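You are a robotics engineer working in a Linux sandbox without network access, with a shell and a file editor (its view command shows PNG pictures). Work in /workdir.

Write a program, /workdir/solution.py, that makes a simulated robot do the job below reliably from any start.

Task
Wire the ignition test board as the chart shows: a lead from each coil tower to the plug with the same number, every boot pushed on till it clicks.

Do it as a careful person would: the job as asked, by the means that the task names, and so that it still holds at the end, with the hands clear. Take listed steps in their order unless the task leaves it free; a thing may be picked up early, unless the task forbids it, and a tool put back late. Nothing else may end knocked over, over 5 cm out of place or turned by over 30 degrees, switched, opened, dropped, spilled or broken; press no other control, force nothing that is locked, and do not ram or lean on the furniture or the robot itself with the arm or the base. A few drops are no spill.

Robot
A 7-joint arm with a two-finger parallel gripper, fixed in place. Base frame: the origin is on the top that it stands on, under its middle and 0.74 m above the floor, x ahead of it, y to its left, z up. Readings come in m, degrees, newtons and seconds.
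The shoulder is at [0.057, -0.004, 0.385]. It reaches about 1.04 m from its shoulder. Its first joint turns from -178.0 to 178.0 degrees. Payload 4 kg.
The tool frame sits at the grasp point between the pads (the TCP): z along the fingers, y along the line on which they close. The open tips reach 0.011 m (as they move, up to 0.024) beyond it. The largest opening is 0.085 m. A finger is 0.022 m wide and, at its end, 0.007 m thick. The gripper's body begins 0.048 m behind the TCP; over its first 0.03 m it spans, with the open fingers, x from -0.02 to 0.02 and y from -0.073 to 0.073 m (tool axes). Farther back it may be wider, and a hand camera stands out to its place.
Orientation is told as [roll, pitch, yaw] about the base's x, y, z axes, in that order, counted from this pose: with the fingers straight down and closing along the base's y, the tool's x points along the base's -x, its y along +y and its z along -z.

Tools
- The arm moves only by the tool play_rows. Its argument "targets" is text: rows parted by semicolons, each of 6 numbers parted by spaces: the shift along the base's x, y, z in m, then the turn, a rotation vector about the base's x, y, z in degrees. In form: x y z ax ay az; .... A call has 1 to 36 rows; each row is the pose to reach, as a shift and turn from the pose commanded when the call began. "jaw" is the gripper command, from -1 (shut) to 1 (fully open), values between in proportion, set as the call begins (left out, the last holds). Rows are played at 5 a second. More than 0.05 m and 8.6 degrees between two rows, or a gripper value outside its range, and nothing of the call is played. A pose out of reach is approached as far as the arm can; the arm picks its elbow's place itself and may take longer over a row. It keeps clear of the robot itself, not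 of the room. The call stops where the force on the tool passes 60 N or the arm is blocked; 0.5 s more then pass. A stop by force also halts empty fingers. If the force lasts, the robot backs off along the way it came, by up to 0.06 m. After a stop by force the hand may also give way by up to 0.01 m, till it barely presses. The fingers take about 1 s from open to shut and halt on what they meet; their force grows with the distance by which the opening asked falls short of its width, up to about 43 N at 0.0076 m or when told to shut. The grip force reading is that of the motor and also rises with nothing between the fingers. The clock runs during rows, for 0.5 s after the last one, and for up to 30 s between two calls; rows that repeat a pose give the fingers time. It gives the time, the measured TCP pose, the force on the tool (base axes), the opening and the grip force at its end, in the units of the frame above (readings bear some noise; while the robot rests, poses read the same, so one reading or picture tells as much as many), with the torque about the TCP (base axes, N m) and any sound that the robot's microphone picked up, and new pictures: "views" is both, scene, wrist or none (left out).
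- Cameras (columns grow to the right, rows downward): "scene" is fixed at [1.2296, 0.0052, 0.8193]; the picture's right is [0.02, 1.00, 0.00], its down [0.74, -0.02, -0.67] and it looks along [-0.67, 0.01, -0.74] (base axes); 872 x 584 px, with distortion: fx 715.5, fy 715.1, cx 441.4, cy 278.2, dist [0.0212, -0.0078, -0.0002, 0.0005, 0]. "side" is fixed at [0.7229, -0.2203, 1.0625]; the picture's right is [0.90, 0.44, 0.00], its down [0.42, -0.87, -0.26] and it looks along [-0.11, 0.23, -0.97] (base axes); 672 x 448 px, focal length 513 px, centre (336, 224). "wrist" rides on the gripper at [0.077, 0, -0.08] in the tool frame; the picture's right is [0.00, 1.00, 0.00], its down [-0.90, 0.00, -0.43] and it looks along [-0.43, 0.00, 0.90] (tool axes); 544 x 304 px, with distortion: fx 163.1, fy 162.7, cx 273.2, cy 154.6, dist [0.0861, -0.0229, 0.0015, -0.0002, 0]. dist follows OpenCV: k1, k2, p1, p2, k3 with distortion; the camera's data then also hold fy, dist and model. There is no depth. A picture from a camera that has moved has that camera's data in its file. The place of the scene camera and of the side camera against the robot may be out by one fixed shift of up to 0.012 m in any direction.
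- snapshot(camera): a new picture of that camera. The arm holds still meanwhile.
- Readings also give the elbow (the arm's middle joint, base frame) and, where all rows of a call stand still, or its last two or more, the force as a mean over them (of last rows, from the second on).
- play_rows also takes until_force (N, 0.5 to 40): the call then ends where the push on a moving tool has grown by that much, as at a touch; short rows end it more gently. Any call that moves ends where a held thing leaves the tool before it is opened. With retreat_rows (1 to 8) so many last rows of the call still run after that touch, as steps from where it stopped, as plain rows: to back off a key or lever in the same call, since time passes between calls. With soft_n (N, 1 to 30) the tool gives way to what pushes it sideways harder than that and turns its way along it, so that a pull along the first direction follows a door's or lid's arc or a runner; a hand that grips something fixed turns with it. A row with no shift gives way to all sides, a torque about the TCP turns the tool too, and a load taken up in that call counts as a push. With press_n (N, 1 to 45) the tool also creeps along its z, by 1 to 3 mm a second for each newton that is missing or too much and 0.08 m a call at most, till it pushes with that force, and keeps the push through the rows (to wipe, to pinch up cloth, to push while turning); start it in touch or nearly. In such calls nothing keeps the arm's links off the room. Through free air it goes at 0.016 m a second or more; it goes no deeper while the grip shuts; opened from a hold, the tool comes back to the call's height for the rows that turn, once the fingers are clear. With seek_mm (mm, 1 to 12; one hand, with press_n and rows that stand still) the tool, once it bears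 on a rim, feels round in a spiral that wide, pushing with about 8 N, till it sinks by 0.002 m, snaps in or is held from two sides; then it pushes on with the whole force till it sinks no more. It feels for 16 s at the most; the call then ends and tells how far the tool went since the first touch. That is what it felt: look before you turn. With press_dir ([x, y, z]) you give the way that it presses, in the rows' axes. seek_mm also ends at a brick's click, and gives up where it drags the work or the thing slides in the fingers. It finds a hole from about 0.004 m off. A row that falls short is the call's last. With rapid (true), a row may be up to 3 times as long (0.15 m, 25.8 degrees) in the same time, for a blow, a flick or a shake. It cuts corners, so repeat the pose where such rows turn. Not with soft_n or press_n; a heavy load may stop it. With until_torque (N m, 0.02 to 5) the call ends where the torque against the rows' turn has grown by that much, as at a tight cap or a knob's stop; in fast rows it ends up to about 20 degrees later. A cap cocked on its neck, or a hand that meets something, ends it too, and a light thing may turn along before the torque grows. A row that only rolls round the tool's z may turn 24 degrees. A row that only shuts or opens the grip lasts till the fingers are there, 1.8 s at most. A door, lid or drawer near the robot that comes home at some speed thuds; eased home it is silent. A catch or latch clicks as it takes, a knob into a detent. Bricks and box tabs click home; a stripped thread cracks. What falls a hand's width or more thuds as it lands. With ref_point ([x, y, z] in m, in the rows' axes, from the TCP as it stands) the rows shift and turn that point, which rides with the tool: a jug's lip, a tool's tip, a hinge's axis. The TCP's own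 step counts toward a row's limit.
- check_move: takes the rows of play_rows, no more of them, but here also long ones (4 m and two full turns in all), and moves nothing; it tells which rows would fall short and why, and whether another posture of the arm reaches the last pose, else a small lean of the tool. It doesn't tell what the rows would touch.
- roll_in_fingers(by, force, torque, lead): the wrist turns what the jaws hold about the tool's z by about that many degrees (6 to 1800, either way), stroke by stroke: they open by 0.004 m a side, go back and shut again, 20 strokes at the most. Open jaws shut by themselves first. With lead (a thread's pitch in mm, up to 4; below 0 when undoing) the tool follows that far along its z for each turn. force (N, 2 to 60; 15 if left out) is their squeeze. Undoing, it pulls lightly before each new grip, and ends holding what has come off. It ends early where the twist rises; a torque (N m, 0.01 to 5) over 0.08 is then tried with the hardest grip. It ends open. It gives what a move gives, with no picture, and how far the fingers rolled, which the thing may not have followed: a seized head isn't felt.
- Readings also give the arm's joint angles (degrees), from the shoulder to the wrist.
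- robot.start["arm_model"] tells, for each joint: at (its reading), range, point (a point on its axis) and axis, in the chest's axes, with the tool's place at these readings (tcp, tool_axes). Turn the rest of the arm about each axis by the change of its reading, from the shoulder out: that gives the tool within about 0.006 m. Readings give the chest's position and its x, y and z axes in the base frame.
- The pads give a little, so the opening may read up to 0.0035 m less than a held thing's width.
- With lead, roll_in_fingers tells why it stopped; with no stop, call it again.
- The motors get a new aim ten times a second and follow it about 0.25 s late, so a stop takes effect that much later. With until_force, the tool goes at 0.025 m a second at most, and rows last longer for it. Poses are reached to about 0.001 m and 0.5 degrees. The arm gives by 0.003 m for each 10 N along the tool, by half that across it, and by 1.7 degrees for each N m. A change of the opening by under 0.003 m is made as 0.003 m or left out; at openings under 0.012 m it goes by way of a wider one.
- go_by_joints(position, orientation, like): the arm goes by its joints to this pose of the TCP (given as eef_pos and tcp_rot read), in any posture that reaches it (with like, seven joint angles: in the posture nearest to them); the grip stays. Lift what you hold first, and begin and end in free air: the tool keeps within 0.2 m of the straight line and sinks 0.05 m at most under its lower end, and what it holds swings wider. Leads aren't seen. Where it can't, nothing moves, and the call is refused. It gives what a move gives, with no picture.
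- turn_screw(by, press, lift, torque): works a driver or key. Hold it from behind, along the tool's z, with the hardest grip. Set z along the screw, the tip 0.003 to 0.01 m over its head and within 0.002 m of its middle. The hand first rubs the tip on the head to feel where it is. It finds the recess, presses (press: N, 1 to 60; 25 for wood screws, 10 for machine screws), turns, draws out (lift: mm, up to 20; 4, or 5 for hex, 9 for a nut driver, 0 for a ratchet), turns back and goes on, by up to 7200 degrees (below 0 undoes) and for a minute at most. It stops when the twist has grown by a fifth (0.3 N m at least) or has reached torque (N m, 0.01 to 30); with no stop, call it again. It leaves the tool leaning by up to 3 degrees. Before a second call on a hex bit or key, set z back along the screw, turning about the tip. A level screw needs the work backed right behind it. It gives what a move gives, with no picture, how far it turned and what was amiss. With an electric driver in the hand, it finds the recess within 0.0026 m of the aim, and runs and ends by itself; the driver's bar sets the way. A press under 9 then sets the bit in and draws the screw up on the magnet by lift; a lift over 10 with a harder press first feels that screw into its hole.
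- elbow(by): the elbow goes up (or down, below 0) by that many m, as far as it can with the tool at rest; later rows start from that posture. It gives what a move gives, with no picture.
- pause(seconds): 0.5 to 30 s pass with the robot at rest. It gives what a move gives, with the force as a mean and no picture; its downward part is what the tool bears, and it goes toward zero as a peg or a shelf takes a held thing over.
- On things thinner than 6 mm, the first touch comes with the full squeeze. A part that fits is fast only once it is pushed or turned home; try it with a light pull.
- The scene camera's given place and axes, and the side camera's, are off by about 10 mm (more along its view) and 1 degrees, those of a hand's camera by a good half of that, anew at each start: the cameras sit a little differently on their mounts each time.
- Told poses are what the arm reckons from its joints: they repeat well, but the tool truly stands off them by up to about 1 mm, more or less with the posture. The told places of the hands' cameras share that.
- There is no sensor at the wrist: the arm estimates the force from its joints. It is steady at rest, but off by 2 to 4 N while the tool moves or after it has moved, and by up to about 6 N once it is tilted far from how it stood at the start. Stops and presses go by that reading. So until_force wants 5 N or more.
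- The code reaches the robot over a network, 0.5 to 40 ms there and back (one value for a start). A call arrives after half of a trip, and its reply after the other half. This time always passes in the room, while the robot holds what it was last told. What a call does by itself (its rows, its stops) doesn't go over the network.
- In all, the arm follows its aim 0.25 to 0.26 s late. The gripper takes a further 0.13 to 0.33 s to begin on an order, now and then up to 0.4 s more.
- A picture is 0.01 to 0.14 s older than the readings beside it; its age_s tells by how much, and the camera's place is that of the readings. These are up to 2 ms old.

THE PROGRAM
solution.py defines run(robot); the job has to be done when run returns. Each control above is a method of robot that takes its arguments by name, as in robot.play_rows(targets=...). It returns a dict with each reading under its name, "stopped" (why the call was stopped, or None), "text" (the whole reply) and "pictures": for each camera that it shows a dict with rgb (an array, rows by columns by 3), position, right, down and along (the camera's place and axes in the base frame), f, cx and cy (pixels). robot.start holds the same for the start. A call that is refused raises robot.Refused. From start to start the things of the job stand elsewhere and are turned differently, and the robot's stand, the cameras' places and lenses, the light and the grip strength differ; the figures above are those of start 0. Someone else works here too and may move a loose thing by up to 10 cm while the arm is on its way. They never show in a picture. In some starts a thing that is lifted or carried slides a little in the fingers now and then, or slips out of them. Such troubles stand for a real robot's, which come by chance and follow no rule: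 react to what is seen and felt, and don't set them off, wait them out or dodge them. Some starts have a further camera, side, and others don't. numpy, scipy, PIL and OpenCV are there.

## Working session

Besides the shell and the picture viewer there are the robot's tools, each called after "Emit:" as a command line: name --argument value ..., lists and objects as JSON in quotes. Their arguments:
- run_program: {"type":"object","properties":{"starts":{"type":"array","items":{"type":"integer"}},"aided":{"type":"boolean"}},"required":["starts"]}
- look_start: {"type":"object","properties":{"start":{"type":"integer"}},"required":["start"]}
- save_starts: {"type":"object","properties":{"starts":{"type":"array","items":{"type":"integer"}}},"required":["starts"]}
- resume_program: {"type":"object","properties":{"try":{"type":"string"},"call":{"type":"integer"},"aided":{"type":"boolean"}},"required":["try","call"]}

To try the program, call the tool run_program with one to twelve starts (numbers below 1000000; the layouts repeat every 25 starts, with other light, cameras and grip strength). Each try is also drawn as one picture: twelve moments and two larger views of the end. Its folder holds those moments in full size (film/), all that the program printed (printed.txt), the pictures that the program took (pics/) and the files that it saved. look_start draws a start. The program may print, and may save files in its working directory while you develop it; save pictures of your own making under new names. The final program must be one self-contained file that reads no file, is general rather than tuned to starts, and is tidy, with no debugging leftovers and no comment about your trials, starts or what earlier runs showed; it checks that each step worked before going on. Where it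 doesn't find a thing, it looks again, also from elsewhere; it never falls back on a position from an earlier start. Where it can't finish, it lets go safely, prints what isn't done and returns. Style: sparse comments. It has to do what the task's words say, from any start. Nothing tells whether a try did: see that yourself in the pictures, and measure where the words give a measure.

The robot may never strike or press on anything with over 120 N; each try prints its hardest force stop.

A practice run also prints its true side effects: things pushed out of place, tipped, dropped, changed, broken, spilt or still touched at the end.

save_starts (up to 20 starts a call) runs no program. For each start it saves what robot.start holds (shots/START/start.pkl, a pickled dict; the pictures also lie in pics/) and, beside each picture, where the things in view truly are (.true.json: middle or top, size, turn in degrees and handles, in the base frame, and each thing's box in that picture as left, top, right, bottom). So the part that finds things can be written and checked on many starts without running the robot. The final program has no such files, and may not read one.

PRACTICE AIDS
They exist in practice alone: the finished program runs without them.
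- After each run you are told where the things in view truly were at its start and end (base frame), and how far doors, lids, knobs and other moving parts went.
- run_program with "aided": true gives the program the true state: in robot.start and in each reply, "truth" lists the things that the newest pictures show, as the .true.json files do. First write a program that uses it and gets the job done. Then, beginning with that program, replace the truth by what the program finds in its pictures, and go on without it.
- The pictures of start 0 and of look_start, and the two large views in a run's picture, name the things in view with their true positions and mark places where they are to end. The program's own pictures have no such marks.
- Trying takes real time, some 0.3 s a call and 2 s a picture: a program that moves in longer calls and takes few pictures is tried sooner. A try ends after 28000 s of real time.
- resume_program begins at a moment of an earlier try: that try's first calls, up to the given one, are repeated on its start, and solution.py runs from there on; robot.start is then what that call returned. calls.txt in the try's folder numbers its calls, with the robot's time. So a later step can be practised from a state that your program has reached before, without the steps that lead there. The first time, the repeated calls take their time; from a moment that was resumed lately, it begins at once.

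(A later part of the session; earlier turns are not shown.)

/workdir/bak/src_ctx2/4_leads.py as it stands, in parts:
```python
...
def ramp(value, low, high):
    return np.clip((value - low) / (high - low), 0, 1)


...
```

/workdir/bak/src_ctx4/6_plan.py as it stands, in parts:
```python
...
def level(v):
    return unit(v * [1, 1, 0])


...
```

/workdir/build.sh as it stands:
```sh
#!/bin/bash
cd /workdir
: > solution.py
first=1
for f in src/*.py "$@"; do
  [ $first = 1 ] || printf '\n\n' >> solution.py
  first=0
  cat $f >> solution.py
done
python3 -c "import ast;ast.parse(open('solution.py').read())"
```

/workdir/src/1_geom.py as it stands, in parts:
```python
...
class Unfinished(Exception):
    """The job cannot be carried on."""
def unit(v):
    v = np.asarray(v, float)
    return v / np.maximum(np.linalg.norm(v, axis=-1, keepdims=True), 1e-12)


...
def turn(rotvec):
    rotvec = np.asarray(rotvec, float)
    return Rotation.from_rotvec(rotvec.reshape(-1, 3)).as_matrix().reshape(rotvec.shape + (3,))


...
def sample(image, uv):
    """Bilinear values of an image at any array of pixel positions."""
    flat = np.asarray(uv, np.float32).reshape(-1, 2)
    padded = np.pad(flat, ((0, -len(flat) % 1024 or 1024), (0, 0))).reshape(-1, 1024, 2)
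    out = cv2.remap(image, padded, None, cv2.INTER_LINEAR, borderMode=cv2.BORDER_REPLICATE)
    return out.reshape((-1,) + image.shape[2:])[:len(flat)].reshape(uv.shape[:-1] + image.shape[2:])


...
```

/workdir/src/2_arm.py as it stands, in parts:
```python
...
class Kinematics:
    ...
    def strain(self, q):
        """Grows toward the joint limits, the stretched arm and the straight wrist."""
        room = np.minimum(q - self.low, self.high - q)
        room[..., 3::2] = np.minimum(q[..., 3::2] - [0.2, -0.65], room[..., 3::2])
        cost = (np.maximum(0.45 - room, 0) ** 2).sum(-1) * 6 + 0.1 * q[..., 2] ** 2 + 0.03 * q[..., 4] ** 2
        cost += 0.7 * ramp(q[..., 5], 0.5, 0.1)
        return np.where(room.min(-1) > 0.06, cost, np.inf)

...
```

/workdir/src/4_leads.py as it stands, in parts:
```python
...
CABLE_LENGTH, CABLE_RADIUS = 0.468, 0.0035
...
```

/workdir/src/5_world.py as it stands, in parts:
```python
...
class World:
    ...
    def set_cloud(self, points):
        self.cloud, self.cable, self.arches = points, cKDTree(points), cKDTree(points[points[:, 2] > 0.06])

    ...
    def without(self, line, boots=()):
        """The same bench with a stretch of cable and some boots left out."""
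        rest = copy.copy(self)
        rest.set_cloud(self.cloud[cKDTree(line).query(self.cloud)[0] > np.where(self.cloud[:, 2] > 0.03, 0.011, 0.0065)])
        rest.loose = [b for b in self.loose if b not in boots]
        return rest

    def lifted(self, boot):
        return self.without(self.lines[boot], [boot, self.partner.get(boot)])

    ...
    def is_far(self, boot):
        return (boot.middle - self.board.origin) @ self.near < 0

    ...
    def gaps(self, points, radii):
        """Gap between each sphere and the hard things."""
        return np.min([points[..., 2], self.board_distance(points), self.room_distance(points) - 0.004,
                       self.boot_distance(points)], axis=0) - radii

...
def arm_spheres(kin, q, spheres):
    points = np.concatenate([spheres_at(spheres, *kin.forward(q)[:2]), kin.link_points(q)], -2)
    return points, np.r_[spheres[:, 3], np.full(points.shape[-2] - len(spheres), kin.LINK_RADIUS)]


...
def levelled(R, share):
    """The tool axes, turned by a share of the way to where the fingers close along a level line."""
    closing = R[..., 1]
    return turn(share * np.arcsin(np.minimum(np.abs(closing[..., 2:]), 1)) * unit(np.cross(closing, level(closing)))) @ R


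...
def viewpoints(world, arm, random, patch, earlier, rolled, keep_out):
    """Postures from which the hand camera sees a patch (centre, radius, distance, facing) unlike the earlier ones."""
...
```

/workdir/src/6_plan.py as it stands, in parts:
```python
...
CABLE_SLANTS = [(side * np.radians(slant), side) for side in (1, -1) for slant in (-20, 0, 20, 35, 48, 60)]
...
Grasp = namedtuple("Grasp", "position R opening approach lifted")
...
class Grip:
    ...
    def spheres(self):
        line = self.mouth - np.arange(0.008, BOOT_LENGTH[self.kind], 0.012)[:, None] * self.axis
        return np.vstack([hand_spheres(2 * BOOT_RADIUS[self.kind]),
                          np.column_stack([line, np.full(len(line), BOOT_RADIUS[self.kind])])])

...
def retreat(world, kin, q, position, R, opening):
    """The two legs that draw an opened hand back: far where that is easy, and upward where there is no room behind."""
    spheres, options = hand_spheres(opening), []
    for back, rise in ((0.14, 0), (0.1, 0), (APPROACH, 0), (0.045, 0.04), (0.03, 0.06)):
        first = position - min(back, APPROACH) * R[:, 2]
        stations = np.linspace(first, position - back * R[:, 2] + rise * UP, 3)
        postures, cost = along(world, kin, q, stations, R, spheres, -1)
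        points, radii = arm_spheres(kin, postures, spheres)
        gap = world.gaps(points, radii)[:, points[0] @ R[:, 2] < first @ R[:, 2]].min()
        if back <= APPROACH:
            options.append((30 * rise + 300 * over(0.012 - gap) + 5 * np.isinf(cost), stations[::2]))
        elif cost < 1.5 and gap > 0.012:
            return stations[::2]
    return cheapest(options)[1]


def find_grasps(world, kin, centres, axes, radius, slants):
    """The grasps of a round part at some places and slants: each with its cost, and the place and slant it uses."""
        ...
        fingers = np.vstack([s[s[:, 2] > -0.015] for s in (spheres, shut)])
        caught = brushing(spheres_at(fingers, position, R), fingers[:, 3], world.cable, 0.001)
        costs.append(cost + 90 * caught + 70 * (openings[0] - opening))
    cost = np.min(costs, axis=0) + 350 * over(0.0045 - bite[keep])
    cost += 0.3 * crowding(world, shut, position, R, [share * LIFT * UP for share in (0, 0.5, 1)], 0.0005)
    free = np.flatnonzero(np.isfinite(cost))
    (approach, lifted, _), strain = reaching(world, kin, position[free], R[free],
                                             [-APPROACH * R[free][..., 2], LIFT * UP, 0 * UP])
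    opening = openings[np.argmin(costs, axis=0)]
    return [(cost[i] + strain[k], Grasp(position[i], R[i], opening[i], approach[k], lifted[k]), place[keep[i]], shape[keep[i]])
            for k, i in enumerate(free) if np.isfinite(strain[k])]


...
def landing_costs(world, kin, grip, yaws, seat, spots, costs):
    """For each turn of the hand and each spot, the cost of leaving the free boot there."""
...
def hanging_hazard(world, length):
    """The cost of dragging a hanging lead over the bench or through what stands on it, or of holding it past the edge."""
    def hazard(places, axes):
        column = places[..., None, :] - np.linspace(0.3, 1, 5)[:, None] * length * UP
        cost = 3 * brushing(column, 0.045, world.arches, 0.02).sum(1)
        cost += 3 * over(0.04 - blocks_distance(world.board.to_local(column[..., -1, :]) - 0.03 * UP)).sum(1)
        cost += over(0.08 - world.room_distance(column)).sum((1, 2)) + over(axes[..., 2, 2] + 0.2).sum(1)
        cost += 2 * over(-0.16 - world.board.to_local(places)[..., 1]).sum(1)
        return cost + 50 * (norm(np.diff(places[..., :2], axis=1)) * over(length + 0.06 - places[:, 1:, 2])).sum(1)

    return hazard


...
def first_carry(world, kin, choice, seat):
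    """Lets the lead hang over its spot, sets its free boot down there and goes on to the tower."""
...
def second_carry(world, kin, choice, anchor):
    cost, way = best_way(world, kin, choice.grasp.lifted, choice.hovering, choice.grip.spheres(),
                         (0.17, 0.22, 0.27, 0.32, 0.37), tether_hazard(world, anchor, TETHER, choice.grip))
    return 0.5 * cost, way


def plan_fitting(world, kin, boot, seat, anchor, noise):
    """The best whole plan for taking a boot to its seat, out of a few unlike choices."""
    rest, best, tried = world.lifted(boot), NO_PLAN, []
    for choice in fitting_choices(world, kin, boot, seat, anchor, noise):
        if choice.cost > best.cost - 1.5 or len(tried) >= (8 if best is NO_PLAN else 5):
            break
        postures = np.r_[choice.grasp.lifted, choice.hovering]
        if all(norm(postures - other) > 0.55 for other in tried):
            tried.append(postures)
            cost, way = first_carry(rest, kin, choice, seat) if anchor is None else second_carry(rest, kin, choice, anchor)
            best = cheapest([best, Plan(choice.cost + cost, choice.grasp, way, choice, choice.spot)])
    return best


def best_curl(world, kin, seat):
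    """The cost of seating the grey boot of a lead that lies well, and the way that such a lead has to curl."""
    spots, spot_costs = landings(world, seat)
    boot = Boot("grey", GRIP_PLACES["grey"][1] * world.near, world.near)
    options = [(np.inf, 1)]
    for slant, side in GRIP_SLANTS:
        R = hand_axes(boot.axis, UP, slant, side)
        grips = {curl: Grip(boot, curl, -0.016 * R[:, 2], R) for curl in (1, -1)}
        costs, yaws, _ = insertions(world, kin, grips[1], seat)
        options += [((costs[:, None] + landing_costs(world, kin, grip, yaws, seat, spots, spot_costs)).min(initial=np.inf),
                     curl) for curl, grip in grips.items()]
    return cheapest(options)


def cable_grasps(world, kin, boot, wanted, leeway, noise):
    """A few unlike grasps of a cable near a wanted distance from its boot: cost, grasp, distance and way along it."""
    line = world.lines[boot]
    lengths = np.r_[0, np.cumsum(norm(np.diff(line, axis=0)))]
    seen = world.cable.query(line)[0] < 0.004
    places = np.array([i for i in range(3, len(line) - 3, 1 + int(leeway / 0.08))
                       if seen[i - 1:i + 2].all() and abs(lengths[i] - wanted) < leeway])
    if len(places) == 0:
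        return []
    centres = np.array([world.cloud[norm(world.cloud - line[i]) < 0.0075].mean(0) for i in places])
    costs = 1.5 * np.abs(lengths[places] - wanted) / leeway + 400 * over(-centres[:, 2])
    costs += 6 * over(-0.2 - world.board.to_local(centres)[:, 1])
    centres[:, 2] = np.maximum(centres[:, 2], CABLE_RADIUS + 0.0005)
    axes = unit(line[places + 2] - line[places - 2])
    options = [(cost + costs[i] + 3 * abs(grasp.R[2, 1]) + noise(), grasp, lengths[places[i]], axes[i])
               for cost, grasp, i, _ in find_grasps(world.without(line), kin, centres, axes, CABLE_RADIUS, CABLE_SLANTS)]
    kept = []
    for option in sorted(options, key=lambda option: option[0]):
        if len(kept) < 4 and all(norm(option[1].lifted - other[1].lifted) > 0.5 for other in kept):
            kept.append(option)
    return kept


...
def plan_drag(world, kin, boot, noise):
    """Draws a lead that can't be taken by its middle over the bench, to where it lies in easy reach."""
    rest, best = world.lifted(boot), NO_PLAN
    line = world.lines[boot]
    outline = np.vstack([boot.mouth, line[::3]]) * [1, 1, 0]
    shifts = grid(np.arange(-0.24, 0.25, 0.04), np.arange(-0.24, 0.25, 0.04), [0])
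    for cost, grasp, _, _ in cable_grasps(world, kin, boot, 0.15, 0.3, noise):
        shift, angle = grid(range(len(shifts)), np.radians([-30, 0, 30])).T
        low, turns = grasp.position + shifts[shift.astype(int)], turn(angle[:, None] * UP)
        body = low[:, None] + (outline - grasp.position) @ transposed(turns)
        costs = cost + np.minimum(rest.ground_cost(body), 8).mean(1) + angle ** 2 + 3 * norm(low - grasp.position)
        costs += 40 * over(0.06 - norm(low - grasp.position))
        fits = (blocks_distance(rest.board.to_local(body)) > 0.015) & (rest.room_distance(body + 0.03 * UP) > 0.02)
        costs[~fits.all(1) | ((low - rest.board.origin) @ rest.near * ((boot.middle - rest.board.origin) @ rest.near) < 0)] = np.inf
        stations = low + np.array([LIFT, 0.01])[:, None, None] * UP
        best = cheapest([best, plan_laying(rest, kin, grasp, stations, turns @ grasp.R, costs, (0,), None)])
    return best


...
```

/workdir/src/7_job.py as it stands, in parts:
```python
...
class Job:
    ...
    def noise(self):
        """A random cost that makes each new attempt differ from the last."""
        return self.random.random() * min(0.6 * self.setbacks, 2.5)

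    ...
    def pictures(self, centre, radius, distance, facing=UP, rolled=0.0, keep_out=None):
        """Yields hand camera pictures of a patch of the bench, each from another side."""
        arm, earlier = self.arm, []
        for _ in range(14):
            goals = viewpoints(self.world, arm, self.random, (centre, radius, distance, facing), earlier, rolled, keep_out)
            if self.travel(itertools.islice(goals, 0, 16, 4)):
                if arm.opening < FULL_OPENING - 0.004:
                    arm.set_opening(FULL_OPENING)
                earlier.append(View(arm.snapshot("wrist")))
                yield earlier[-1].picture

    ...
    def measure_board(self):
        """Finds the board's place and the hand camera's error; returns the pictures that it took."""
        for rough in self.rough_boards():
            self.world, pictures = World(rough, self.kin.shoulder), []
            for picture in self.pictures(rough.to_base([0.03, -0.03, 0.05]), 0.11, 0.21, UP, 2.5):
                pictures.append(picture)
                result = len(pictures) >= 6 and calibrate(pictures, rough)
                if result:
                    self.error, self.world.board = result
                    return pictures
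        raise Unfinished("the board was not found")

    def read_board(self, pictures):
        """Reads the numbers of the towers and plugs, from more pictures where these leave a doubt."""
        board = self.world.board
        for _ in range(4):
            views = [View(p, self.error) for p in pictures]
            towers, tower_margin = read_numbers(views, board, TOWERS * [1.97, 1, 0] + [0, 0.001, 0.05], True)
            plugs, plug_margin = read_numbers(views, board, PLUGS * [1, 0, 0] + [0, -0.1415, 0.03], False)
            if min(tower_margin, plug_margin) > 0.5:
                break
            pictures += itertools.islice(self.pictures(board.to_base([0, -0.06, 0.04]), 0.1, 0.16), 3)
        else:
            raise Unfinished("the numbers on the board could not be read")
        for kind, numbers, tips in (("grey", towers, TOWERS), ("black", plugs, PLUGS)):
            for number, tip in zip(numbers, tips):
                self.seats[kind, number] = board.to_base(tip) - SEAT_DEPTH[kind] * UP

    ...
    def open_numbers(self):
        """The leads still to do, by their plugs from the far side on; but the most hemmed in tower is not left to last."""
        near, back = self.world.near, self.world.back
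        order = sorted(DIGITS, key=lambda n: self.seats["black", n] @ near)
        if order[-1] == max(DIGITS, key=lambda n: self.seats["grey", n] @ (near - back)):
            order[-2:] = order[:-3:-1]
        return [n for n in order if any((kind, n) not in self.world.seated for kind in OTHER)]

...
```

```bash
cd /workdir && cat src/4_leads.py
```

```text
BOOT_RADIUS = {"grey": 0.0105, "black": 0.009}
BOOT_BARREL = {"grey": 0.032, "black": 0.055}
BOOT_LENGTH = {"grey": 0.048, "black": 0.075}
CABLE_LENGTH, CABLE_RADIUS = 0.468, 0.0035
OTHER = {"grey": "black", "black": "grey"}


def widest(image, size):
    return cv2.dilate(image, cv2.getStructuringElement(cv2.MORPH_ELLIPSE, (size, size)))


class Sight(View):
    """A hand camera picture with maps of what looks like cable and like boots."""

    def __init__(self, picture, error, board, opening=FULL_OPENING):
        super().__init__(picture, error)
        self.free = self.free_of_hand(opening)
        bench = grid(np.arange(-0.5, 0.5, 0.01), np.arange(-0.19, 0.08, 0.01), [0])
        uv, weight = self.sees(board.to_base(bench[np.abs(bench[:, 0]) > 0.18]))
        colour = self.log_colour(0.6)
        values = sample(colour, uv[weight > 0]) if (weight > 0).sum() > 30 else colour[::8, ::8].reshape(-1, 3)
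        colour -= np.median(values[values[:, 1] >= np.median(values[:, 1])], axis=0)
        light = colour.mean(2)
        blue = colour[..., 2] - colour[..., :2].mean(2)
        smooth = cv2.GaussianBlur(blue, (0, 0), 0.7)
        peak = widest(smooth, 7)
        thin = ramp(smooth - cv2.morphologyEx(smooth, cv2.MORPH_OPEN, np.ones((25, 25))), 0.1, 0.25)
        cable = ramp(smooth, 0.35, np.maximum(peak, 0.6)) * thin * ramp(light, -1.9, -1.6)
        middle = cv2.GaussianBlur(cable, (0, 0), 1.0) + cv2.GaussianBlur(cable, (0, 0), 2.5)
        self.ridge = (middle / np.maximum(widest(middle, 5), 0.5)) ** 3 * ramp(widest(cable, 5), 0.2, 0.7) * self.free
        black = ramp(light, -0.5, -0.95) * ramp(smooth, 0.5, 0.3)
        grey = ramp(light, -1.0, -0.6) * ramp(smooth, 0.02, 0.08) * ramp(smooth, 0.34, 0.22) * ramp(light, 0.45, 0.25)
        self.maps = np.dstack([light, blue, black, grey]).astype(np.float32)
        self.blots = black * ramp(cv2.morphologyEx(light, cv2.MORPH_BLACKHAT, np.ones((21, 21))), 0.2, 0.6)

    def free_of_hand(self, opening):
        R = frame(self.picture["along"], np.asarray(self.picture["right"], float)) @ CAMERA_AXES.T
        spheres = hand_spheres(opening)
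        spheres = spheres[spheres[:, 2] > -0.075]
        around = unit(grid(*[(-1, 0, 1)] * 3))
        skin = spheres[:, None, :3] + around * (spheres[:, None, 3:] + 0.0015) - CAMERA_AT
        uv = self.project(skin @ R.T + self.picture["position"])[0]
        free = np.ones(self.rgb.shape[:2], np.uint8)
        for i, j in zip(*np.nonzero(norm(spheres[:, None, :3] - spheres[:, :3]) < 0.028)):
            if i <= j and spheres[i, 1] * spheres[j, 1] >= 0:
                cv2.fillConvexPoly(free, cv2.convexHull(np.int32(np.vstack([uv[i], uv[j]]))), 0)
        return free.astype(np.float32)

    def sees(self, points):
        """Pixel positions, and a weight that is zero where a point is hidden and falls with its distance."""
        uv, seen = self.project(points)
        return uv, seen * (sample(self.free, uv) > 0.9) * ramp(norm(points - self.position), 0.6, 0.33)


def agreement(sights, maps, points):
    """The mean of some maps at each point, over the pictures that show it, and their number."""
    total = count = 0
    for sight, image in zip(sights, maps):
        uv, weight = sight.sees(points)
        total, count = total + sample(image, uv) * weight, count + weight
    return total / (count + 0.5), count


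def cable_evidence(sights, points):
    return agreement(sights, [sight.ridge for sight in sights], points)


def cable_cloud(sights, world):
    """Points on the cables, found along the rays through each picture's cable pixels."""
    found = [np.zeros((0, 3))]
    depths = 0.07 * 1.012 ** np.arange(170)
    for sight in sights:
        rows, columns = np.nonzero(sight.ridge > 0.8)
        if len(rows) == 0:
            continue
        points = sight.position + sight.rays(np.column_stack([columns, rows]))[:, None] * depths[:, None]
        local = world.board.to_local(points)
        possible = (local[..., 2] > np.where(local[..., 1] < -0.2, -0.12, -0.002)) & (local[..., 2] < 0.38)
        possible &= (np.abs(local[..., 0]) < np.where(local[..., 2] < 0.06, 0.62, 0.42)) & (local[..., 1] > -0.42)
        score = np.zeros(possible.shape)
        evidence, count = cable_evidence(sights, points[possible])
        score[possible] = evidence * (count > 2.2)
        points = points[np.arange(len(score)), score.argmax(1)][score.max(1) > 0.45]
        near = points[:, None] + unit(points - sight.position)[:, None] * np.linspace(-0.003, 0.003, 7)[:, None]
        evidence = cable_evidence(sights, near)[0]
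        found.append(near[np.arange(len(near)), evidence.argmax(1)][evidence.max(1, initial=0) > 0.55])
    points = np.vstack(found)
    points = points[(world.board_distance(points) > 0) & (world.room_distance(points) > 0.002)]
    _, cell, count = np.unique(np.round(points / 0.003), axis=0, return_inverse=True, return_counts=True)
    points = np.column_stack([np.bincount(cell.ravel(), points[:, i]) / count for i in range(3)])
    tree = cKDTree(points)
    return points[(tree.query_ball_point(points, 0.008, return_length=True) >= 4)
                  & (tree.query_ball_point(points, 0.02, return_length=True) >= 9)]


class Boot:
    def __init__(self, kind, mouth, axis, quality=1.0):
        self.kind, self.mouth, self.axis, self.quality = kind, mouth, axis, quality
        self.radius = BOOT_RADIUS[kind]
        self.tail = mouth - BOOT_LENGTH[kind] * axis
        self.middle = (mouth + self.tail) / 2

    def distance(self, points):
        ends = self.mouth - 0.6 * self.radius * self.axis, self.tail + 0.012 * self.axis
        return segment_distance(points, *ends) - self.radius

    def shown(self, sights):
        return cable_evidence(sights, np.array([self.mouth, self.tail]))[1].min()

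    def evidence(self, sights):
        return boot_evidence(sights, self.kind, self.tail[None], self.axis[None])[0]

    def looks_off(self, sights):
        """Whether the pictures show that a seated boot is gone, or stands too high."""
        if len(sights) < 3 or self.shown(sights) < 3:
            return False
        rises = np.array([-0.002, 0, 0.002, 0.007, 0.011, 0.015, 0.019, 0.023])[:, None]
        scores = boot_evidence(sights, self.kind, self.tail + rises * UP, np.tile(self.axis, (len(rises), 1)))
        return scores[:3].max() < max(0.3, scores[3:].max() + (0.05 if self.kind == "black" else 0.01))


def boot_evidence(sights, kind, tails, axes):
    """How well boots with these tails and axes fit the pictures, by their colour, outline and cable."""
    length, barrel, radius = BOOT_LENGTH[kind], BOOT_BARREL[kind], BOOT_RADIUS[kind]
    stations = np.r_[0.006, 0.011, np.linspace(length - barrel + 0.002, length - 0.003, 5)]
    radii = np.interp(stations, [0, length - barrel], [0.005, radius])[:, None]
    line = tails[:, None] + stations[:, None] * axes[:, None]
    mouths = tails + length * axes
    behind = tails[:, None] - np.array([0.003, 0.007, 0.012])[:, None] * axes[:, None]
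    arc = np.radians([-40, 0, 40])[:, None]
    channel = 2 if kind == "black" else 3
    total = count = 0
    for sight in sights:
        ray = line[:, 3] - sight.position
        blur = 1.3 * norm(ray)[:, None, None] / sight.focal[0]
        ray = unit(ray)
        side = unit(np.cross(axes, ray))
        onward = np.cross(ray, side)
        bulge = np.cross(side, axes)
        bulge *= np.where(dot(bulge, onward) < 0, -1, 1)[:, None]
        rim = mouths[:, None] + radius * (np.cos(arc) * bulge[:, None] + np.sin(arc) * side[:, None])
        outline = np.concatenate([line + radii * side[:, None], line - radii * side[:, None], rim], 1)
        outward = np.stack([side] * 7 + [-side] * 7 + [onward] * 3, 1)
        uv, weight = sight.sees(np.concatenate([outline - blur * outward, outline + blur * outward, line, behind], 1))
        values = sample(sight.maps, uv)
        inside, outside, core = values[:, :17], values[:, 17:34], values[:, 34:41]
        step = inside - outside
        lighter = np.maximum(-step[..., 0], 0) / 0.3 if kind == "black" else np.abs(step[..., 0]) / 0.5
        edge = np.hypot(lighter, step[..., 1] / (0.3 if kind == "black" else 0.12))
        edge = edge / (1 + edge) * (0.4 + 0.6 * inside[..., channel])
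        joint = ramp(values[:, 41, 1] - core[:, 0, 1], 0, 0.6)
        score = (0.75 * edge[:, :14].mean(1) + 0.3 * edge[:, 14:].mean(1) + 0.25 * core[..., channel].mean(1)
                 + 0.1 * joint + 0.1 * sample(sight.ridge, uv[:, 41:]).mean(1) - 0.2 * ramp(core[:, :3, 1], 0.4, 0.7).mean(1))
        weight = weight[:, 34:].min(1)
        total, count = total + score * weight, count + weight
    return total / (count + 0.3) * ramp(count, 1.0, 2.2)


def fit_boot(sights, kind, tail, axis, spread=1.0, rounds=12):
    random = np.random.default_rng(0)
    half = BOOT_LENGTH[kind] / 2
    best = np.r_[tail + half * axis, half * axis]
    scale = np.diag([0.003] * 3 + [0.004] * 3) * spread
    for _ in range(rounds):
        tries = np.vstack([best, best + random.normal(size=(90, 6)) @ scale])
        axes = unit(tries[:, 3:])
        tries[:, 3:] = half * axes
        score = boot_evidence(sights, kind, tries[:, :3] - tries[:, 3:], axes)
        elite = tries[np.argsort(-score)[:14]]
        scale = np.linalg.cholesky(0.6 * np.cov(elite.T) + 0.4 * scale.T @ scale + 1e-9 * np.eye(6)).T
        best = elite[:7].mean(0)
    axis = unit(best[3:])
    return Boot(kind, best[:3] + half * axis, axis, score.max())


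def distinct(boots, taken=()):
    """The boots that don't overlap a surer one, or one of those taken."""
    kept = []
    for boot in sorted(boots, key=lambda b: -b.quality):
        if all(min(b.distance(boot.middle), boot.distance(b.middle)) > 0.005 for b in [*kept, *taken]):
            kept.append(boot)
    return kept


def first_fits(sights, kind, tails, axes, count):
    """Rough fits from the likeliest of many tails and axes."""
    score, fits = boot_evidence(sights, kind, tails, axes), []
    while len(fits) < count and score.max(initial=0) > 0.2:
        i = score.argmax()
        fits.append(fit_boot(sights, kind, tails[i], axes[i], 1.3, 6))
        score[(norm(tails - tails[i]) < 0.012) & (axes @ axes[i] > 0.6)] = 0
    return fits


def confirmed(sights, fits):
    fits = [fit_boot(sights, b.kind, b.tail, b.axis, 0.5) for b in fits if b.quality > 0.42]
    return [b for b in fits if b.quality > 0.66]


def find_boots(sights, cloud, known):
    """The boots at the ends of the cables and at the places where some were before."""
    fits = [fit_boot(sights, b.kind, b.tail, b.axis, 1.0, 6) for b in known]
    if len(cloud) >= 10:
        tangents = np.array([np.linalg.eigh(np.cov(cloud[near].T))[1][:, 2]
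                             for near in cKDTree(cloud).query(cloud, 9)[1]])
        axes = np.vstack([tangents, -tangents])
        for kind in BOOT_LENGTH:
            fits += first_fits(sights, kind, np.vstack([cloud, cloud]) + 0.002 * axes, axes, 12)
    return confirmed(sights, fits)


def dark_shapes(sights, world):
    """What looks like a black boot, whether or not a cable is seen at it."""
    places = grid(np.arange(-0.4, 0.4, 0.008), np.arange(-0.24, 0.26, 0.008), np.arange(0.012, 0.11, 0.008))
    points = world.board.to_base(places)
    darkness, count = agreement(sights, [sight.blots for sight in sights], points)
    darkness *= count > 2.2
    points = points[np.argsort(-darkness)[:min(600, np.sum(darkness > 0.55))]]
    points = points[(world.board_distance(points) > 0.004) & (world.boot_distance(points) > 0.004)][:120]
    axes = np.vstack([np.sin(tilt) * heading(np.arange(n) * 2 * np.pi / n) - np.cos(tilt) * UP
                      for tilt, n in ((0, 1), (0.45, 6), (0.9, 11), (1.35, 14))])
    tails = (points[:, None] - BOOT_LENGTH["black"] / 2 * axes).reshape(-1, 3)
    return confirmed(sights, first_fits(sights, "black", tails, np.tile(axes, (len(points), 1)), 5))


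def trace(cable, boot, others):
    """Follows the cable from a boot: the likeliest line, and for each other boot the likeliest line that ends there."""
    step, limit = 0.008, 0.0065
    bends = np.vstack([np.zeros(2)] + [size * heading(np.arange(n) * 2 * np.pi / n)[:, :2]
                                       for size, n in ((0.14, 6), (0.3, 8), (0.5, 8))])
    lines, ways, costs = boot.tail[None, None], -boot.axis[None], np.zeros(1)
    joined, sure = {}, None
    for count in range(1, int(1.25 * CABLE_LENGTH / step)):
        across = frame(ways, np.array([0.37, 0.61, 0.7]))[..., :2]
        ways = unit(ways[:, None] + bends @ transposed(across))
        ends = lines[:, None, -1] + step * ways
        off = np.minimum(cable.query(ends, distance_upper_bound=limit)[0], limit)
        costs = (costs[:, None] + (off / 0.004) ** 2 + 5 * dot(bends, bends)).ravel()
        ends, ways = ends.reshape(-1, 3), ways.reshape(-1, 3)
        order = np.argsort(costs)[:1500]
        cells = np.round(np.hstack([ends[order] / 0.004, ways[order] / 0.4])) @ 1000.0 ** np.arange(-1, 2, 0.5)
        keep = order[np.sort(np.unique(cells, return_index=True)[1])[:160]]
        lines = np.concatenate([lines[keep // len(bends)], ends[keep, None]], 1)
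        ways, costs = ways[keep], costs[keep]
        if count <= 8 or (costs[0] < 15 + 0.7 * count and count * step <= CABLE_LENGTH):
            sure = lines[0]
        for other in others:
            miss = norm(lines[:, -1] - other.tail)
            total = costs + (miss / 0.005) ** 2 + 8 * (1 - ways @ other.axis)
            total += ((count * step - CABLE_LENGTH) / 0.02) ** 2
            i = total.argmin()
            if miss[i] < 0.012 and total[i] < joined.get(other, (np.inf,))[0]:
                joined[other] = total[i], lines[i]
    return sure, joined
```

```bash
cd /workdir && python3 - <<'E'
def rep(p,*pairs):
    s=open(p).read()
    for a,b in pairs:
        assert s.count(a)==1,(p,a,s.count(a))
        s=s.replace(a,b)
    open(p,'w').write(s)
rep('src/4_leads.py',
('''        score = (0.75 * edge[:, :14].mean(1) + 0.3 * edge[:, 14:].mean(1) + 0.25 * core[..., channel].mean(1)
                 + 0.1 * joint + 0.1 * sample(sight.ridge, uv[:, 41:]).mean(1) - 0.2 * ramp(core[:, :3, 1], 0.4, 0.7).mean(1))
''','''        score = 0.75 * edge[:, :14].mean(1) + 0.3 * edge[:, 14:].mean(1) + 0.25 * core[..., channel].mean(1)
        score += 0.1 * joint + 0.1 * sample(sight.ridge, uv[:, 41:]).mean(1)
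        score -= 0.2 * ramp(core[:, :3, 1], 0.4, 0.7).mean(1)
'''))
rep('src/5_world.py',
('''        rest = copy.copy(self)
        rest.set_cloud(self.cloud[cKDTree(line).query(self.cloud)[0] > np.where(self.cloud[:, 2] > 0.03, 0.011, 0.0065)])
''','''        rest, width = copy.copy(self), np.where(self.cloud[:, 2] > 0.03, 0.011, 0.0065)
        rest.set_cloud(self.cloud[cKDTree(line).query(self.cloud)[0] > width])
'''),
('''    return turn(share * np.arcsin(np.minimum(np.abs(closing[..., 2:]), 1)) * unit(np.cross(closing, level(closing)))) @ R
''','''    slope = np.arcsin(np.minimum(np.abs(closing[..., 2:]), 1))
    return turn(share * slope * unit(np.cross(closing, level(closing)))) @ R
'''))
rep('src/6_plan.py',
('''        points, radii = arm_spheres(kin, postures, spheres)
        gap = world.gaps(points, radii)[:, points[0] @ R[:, 2] < first @ R[:, 2]].min()
''','''        gap = world.gaps(*arm_spheres(kin, postures, spheres[spheres[:, 2] < 0])).min()
'''),
('''    opening = openings[np.argmin(costs, axis=0)]
    return [(cost[i] + strain[k], Grasp(position[i], R[i], opening[i], approach[k], lifted[k]), place[keep[i]], shape[keep[i]])
''','''    opening, place, shape = openings[np.argmin(costs, axis=0)], place[keep], shape[keep]
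    return [(cost[i] + strain[k], Grasp(position[i], R[i], opening[i], approach[k], lifted[k]), place[i], shape[i])
'''),
('''"""The cost of dragging a hanging lead over the bench or through what stands on it, or of holding it past the edge."""''',
 '''"""The cost of dragging a hanging lead over the bench, through what stands on it or past its edge."""'''),
('''            cost, way = first_carry(rest, kin, choice, seat) if anchor is None else second_carry(rest, kin, choice, anchor)
''','''            cost, way = (first_carry(rest, kin, choice, seat) if anchor is None
                         else second_carry(rest, kin, choice, anchor))
'''),
('''        options += [((costs[:, None] + landing_costs(world, kin, grip, yaws, seat, spots, spot_costs)).min(initial=np.inf),
                     curl) for curl, grip in grips.items()]
''','''        for curl, grip in grips.items():
            totals = costs[:, None] + landing_costs(world, kin, grip, yaws, seat, spots, spot_costs)
            options.append((totals.min(initial=np.inf), curl))
'''),
('''    options = [(cost + costs[i] + 3 * abs(grasp.R[2, 1]) + noise(), grasp, lengths[places[i]], axes[i])
               for cost, grasp, i, _ in find_grasps(world.without(line), kin, centres, axes, CABLE_RADIUS, CABLE_SLANTS)]
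''','''    grasps = find_grasps(world.without(line), kin, centres, axes, CABLE_RADIUS, CABLE_SLANTS)
    options = [(cost + costs[i] + 3 * abs(grasp.R[2, 1]) + noise(), grasp, lengths[places[i]], axes[i])
               for cost, grasp, i, _ in grasps]
'''),
('''        costs[~fits.all(1) | ((low - rest.board.origin) @ rest.near * ((boot.middle - rest.board.origin) @ rest.near) < 0)] = np.inf
''','''        across = ((low - rest.board.origin) @ rest.near < 0) != rest.is_far(boot)
        costs[~fits.all(1) | across] = np.inf
'''))
rep('src/7_job.py',
('''        arm, earlier = self.arm, []
        for _ in range(14):
            goals = viewpoints(self.world, arm, self.random, (centre, radius, distance, facing), earlier, rolled, keep_out)
''','''        arm, patch, earlier = self.arm, (centre, radius, distance, facing), []
        for _ in range(14):
            goals = viewpoints(self.world, arm, self.random, patch, earlier, rolled, keep_out)
'''),
('''"""The leads still to do, by their plugs from the far side on; but the most hemmed in tower is not left to last."""''',
 '''"""The leads still to do, by their plugs from the far side on; the most hemmed in tower is not left to last."""'''),
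('raise Unfinished("the board was not found")','raise Unfinished("no lead is wired, as the board was not found")'),
('raise Unfinished("the numbers on the board could not be read")','raise Unfinished("no lead is wired, as the numbers on the board could not be read")'))
E
awk 'length>120{print FILENAME": "FNR": "length}' src/*.py; grep -n "RETREAT" src/*.py; python3 dev/retreats.py $(cd runs; ls -d 031_*) | tail -14; cat dev/fuzz.py | head -50
```

```text
031_start25 156 old 0.06 new [0.03 0.06] at [-0.01  0.04  0.1 ] gap old -0.002 new 0.004 0.031
031_start56 495 old 0.06 new [0.045 0.04 ] at [-0.05  0.04  0.1 ] gap old 0.015 new 0.015 0.033
031_start56 556 old 0.06 new [0.045 0.04 ] at [ 0.04 -0.14  0.08] gap old 0.024 new 0.019 0.041
031_start57 881 old 0.06 new [0.03 0.06] at [ 0.04 -0.14  0.09] gap old 0.01 new 0.014 0.049
031_start69 178 old 0.06 new [0.03 0.06] at [-0.02  0.04  0.09] gap old -0.025 new -0.019 0.009
0.05 [0.06 0.  ] 1
0.06 [0.03 0.06] 3
0.06 [0.045 0.04 ] 2
0.06 [0.06 0.  ] 13
0.1 [0.1 0. ] 12
0.14 [0.14 0.  ] 102
exec(open('/workdir/dev/data6.py').read())
import traceback
L=load_look('028_start2',25); b=L['board']; kin=L['kin']; seats=L['seats']
def attempt(name,f):
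    try: r=f(); print(name,'ok',getattr(r,'cost',''))
    except Exception: print(name,'FAIL',traceback.format_exc()[-420:])
for shade in (0,128,255):
    w=world_from(L['before']); S=[Sight(dict(p,rgb=np.full_like(p['rgb'],shade)),L['error'],b) for p in L['pics']]
    attempt(f'blank {shade}',lambda:w.update(S))
    attempt('  board',lambda:find_board(View(S[0].picture))); attempt('  cal',lambda:calibrate([s.picture for s in S],b)); attempt('  chart',lambda:find_chart(S[:2],b))
    attempt('  numbers',lambda:read_numbers(S,b,TOWERS,True))
w=World(b,kin.shoulder); attempt('empty world',lambda:w.update(S))
w=world_from(L['before']); w.update(L['sights']); fixed=w.seated['grey',2]; boot=w.partner[fixed]; far=[x for x in w.loose if x.kind=='grey'][0]; noise=lambda:0
def every(tag):
    attempt(tag+' fit2',lambda:plan_fitting(w,kin,boot,seats['black',2],fixed.tail,noise))
    attempt(tag+' fit1',lambda:plan_fitting(w,kin,far,seats['grey',3],None,noise))
    attempt(tag+' curl',lambda:best_curl(w,kin,seats['grey',3]))
    attempt(tag+' fetch',lambda:plan_fetch(w,kin,far,1,noise)); attempt(tag+' drag',lambda:plan_drag(w,kin,far,noise)); attempt(tag+' shift',lambda:plan_shift(w,kin,fixed,noise))
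every('plain')
g=World.ground_cost; World.ground_cost=lambda s,p:np.full(p.shape[:-1],np.inf); every('noground'); World.ground_cost=g
g=World.gaps; World.gaps=lambda s,p,r:np.full(p.shape[:-1],-1.0); every('blocked'); World.gaps=g
g=Kinematics.strain; Kinematics.strain=lambda s,q:np.full(q.shape[:-1],np.inf); every('unreachable')
class A: pass
arm=A(); arm.kin=kin; arm.q=L['q']; arm.position,arm.R=kin.forward(arm.q)[:2]; arm.opening=.085
attempt('views',lambda:list(viewpoints(w,arm,np.random.default_rng(0),(b.origin,.1,.2,UP),[],0,None))); Kinematics.strain=g
attempt('views far',lambda:list(viewpoints(w,arm,np.random.default_rng(0),(b.origin+5,.1,.2,UP),[],0,None)))
attempt('views inside chart',lambda:list(viewpoints(w,arm,np.random.default_rng(0),(w.chart.to_base([0,.1,.03]),.1,.2,UP),[],0,None)))
attempt('way self',lambda:free_way(w,arm,arm.q))
w.set_cloud(np.zeros((0,3))); w.pair_up(); every('nocloud')
```

```bash
cd /workdir && python3 dev/fuzz.py 2>&1 | tail -50 | cut -c1-160 | awk '{printf "%s; ", $0} END{print ""}'; ./build.sh dev/hooks.py && cp -r src bak/src_032
```

```text
blank 0 ok ;   board ok ;   cal ok ;   chart ok ;   numbers ok ; blank 128 ok ;   board ok ;   cal ok ;   chart ok ;   numbers ok ; blank 255 ok ;   board ok ;   cal ok ;   chart ok ;   numbers ok ; empty world ok ; plain fit2 ok 1.9649046494732259; plain fit1 ok 21.217468356430224; plain curl ok ; plain fetch ok 7.073252137748019; plain drag ok 6.883548388025688; plain shift ok 0.8325408978637846; noground fit2 ok 1.9649046494732259; noground fit1 ok inf; noground curl ok ; noground fetch ok inf; noground drag ok 10.481194067240386; noground shift ok inf; blocked fit2 ok inf; blocked fit1 ok inf; blocked curl ok ; blocked fetch ok inf; blocked drag ok inf; blocked shift ok inf; unreachable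 fit2 ok inf; unreachable fit1 ok inf; unreachable curl ok ; unreachable fetch ok inf; unreachable drag ok inf; unreachable shift ok inf; views ok ; views far ok ; views inside chart ok ; way self ok ; nocloud fit2 ok 0.6148802730493191; nocloud fit1 ok 1.1322318329884205; nocloud curl ok ; nocloud fetch ok inf; nocloud drag ok inf; nocloud shift ok inf; 
```

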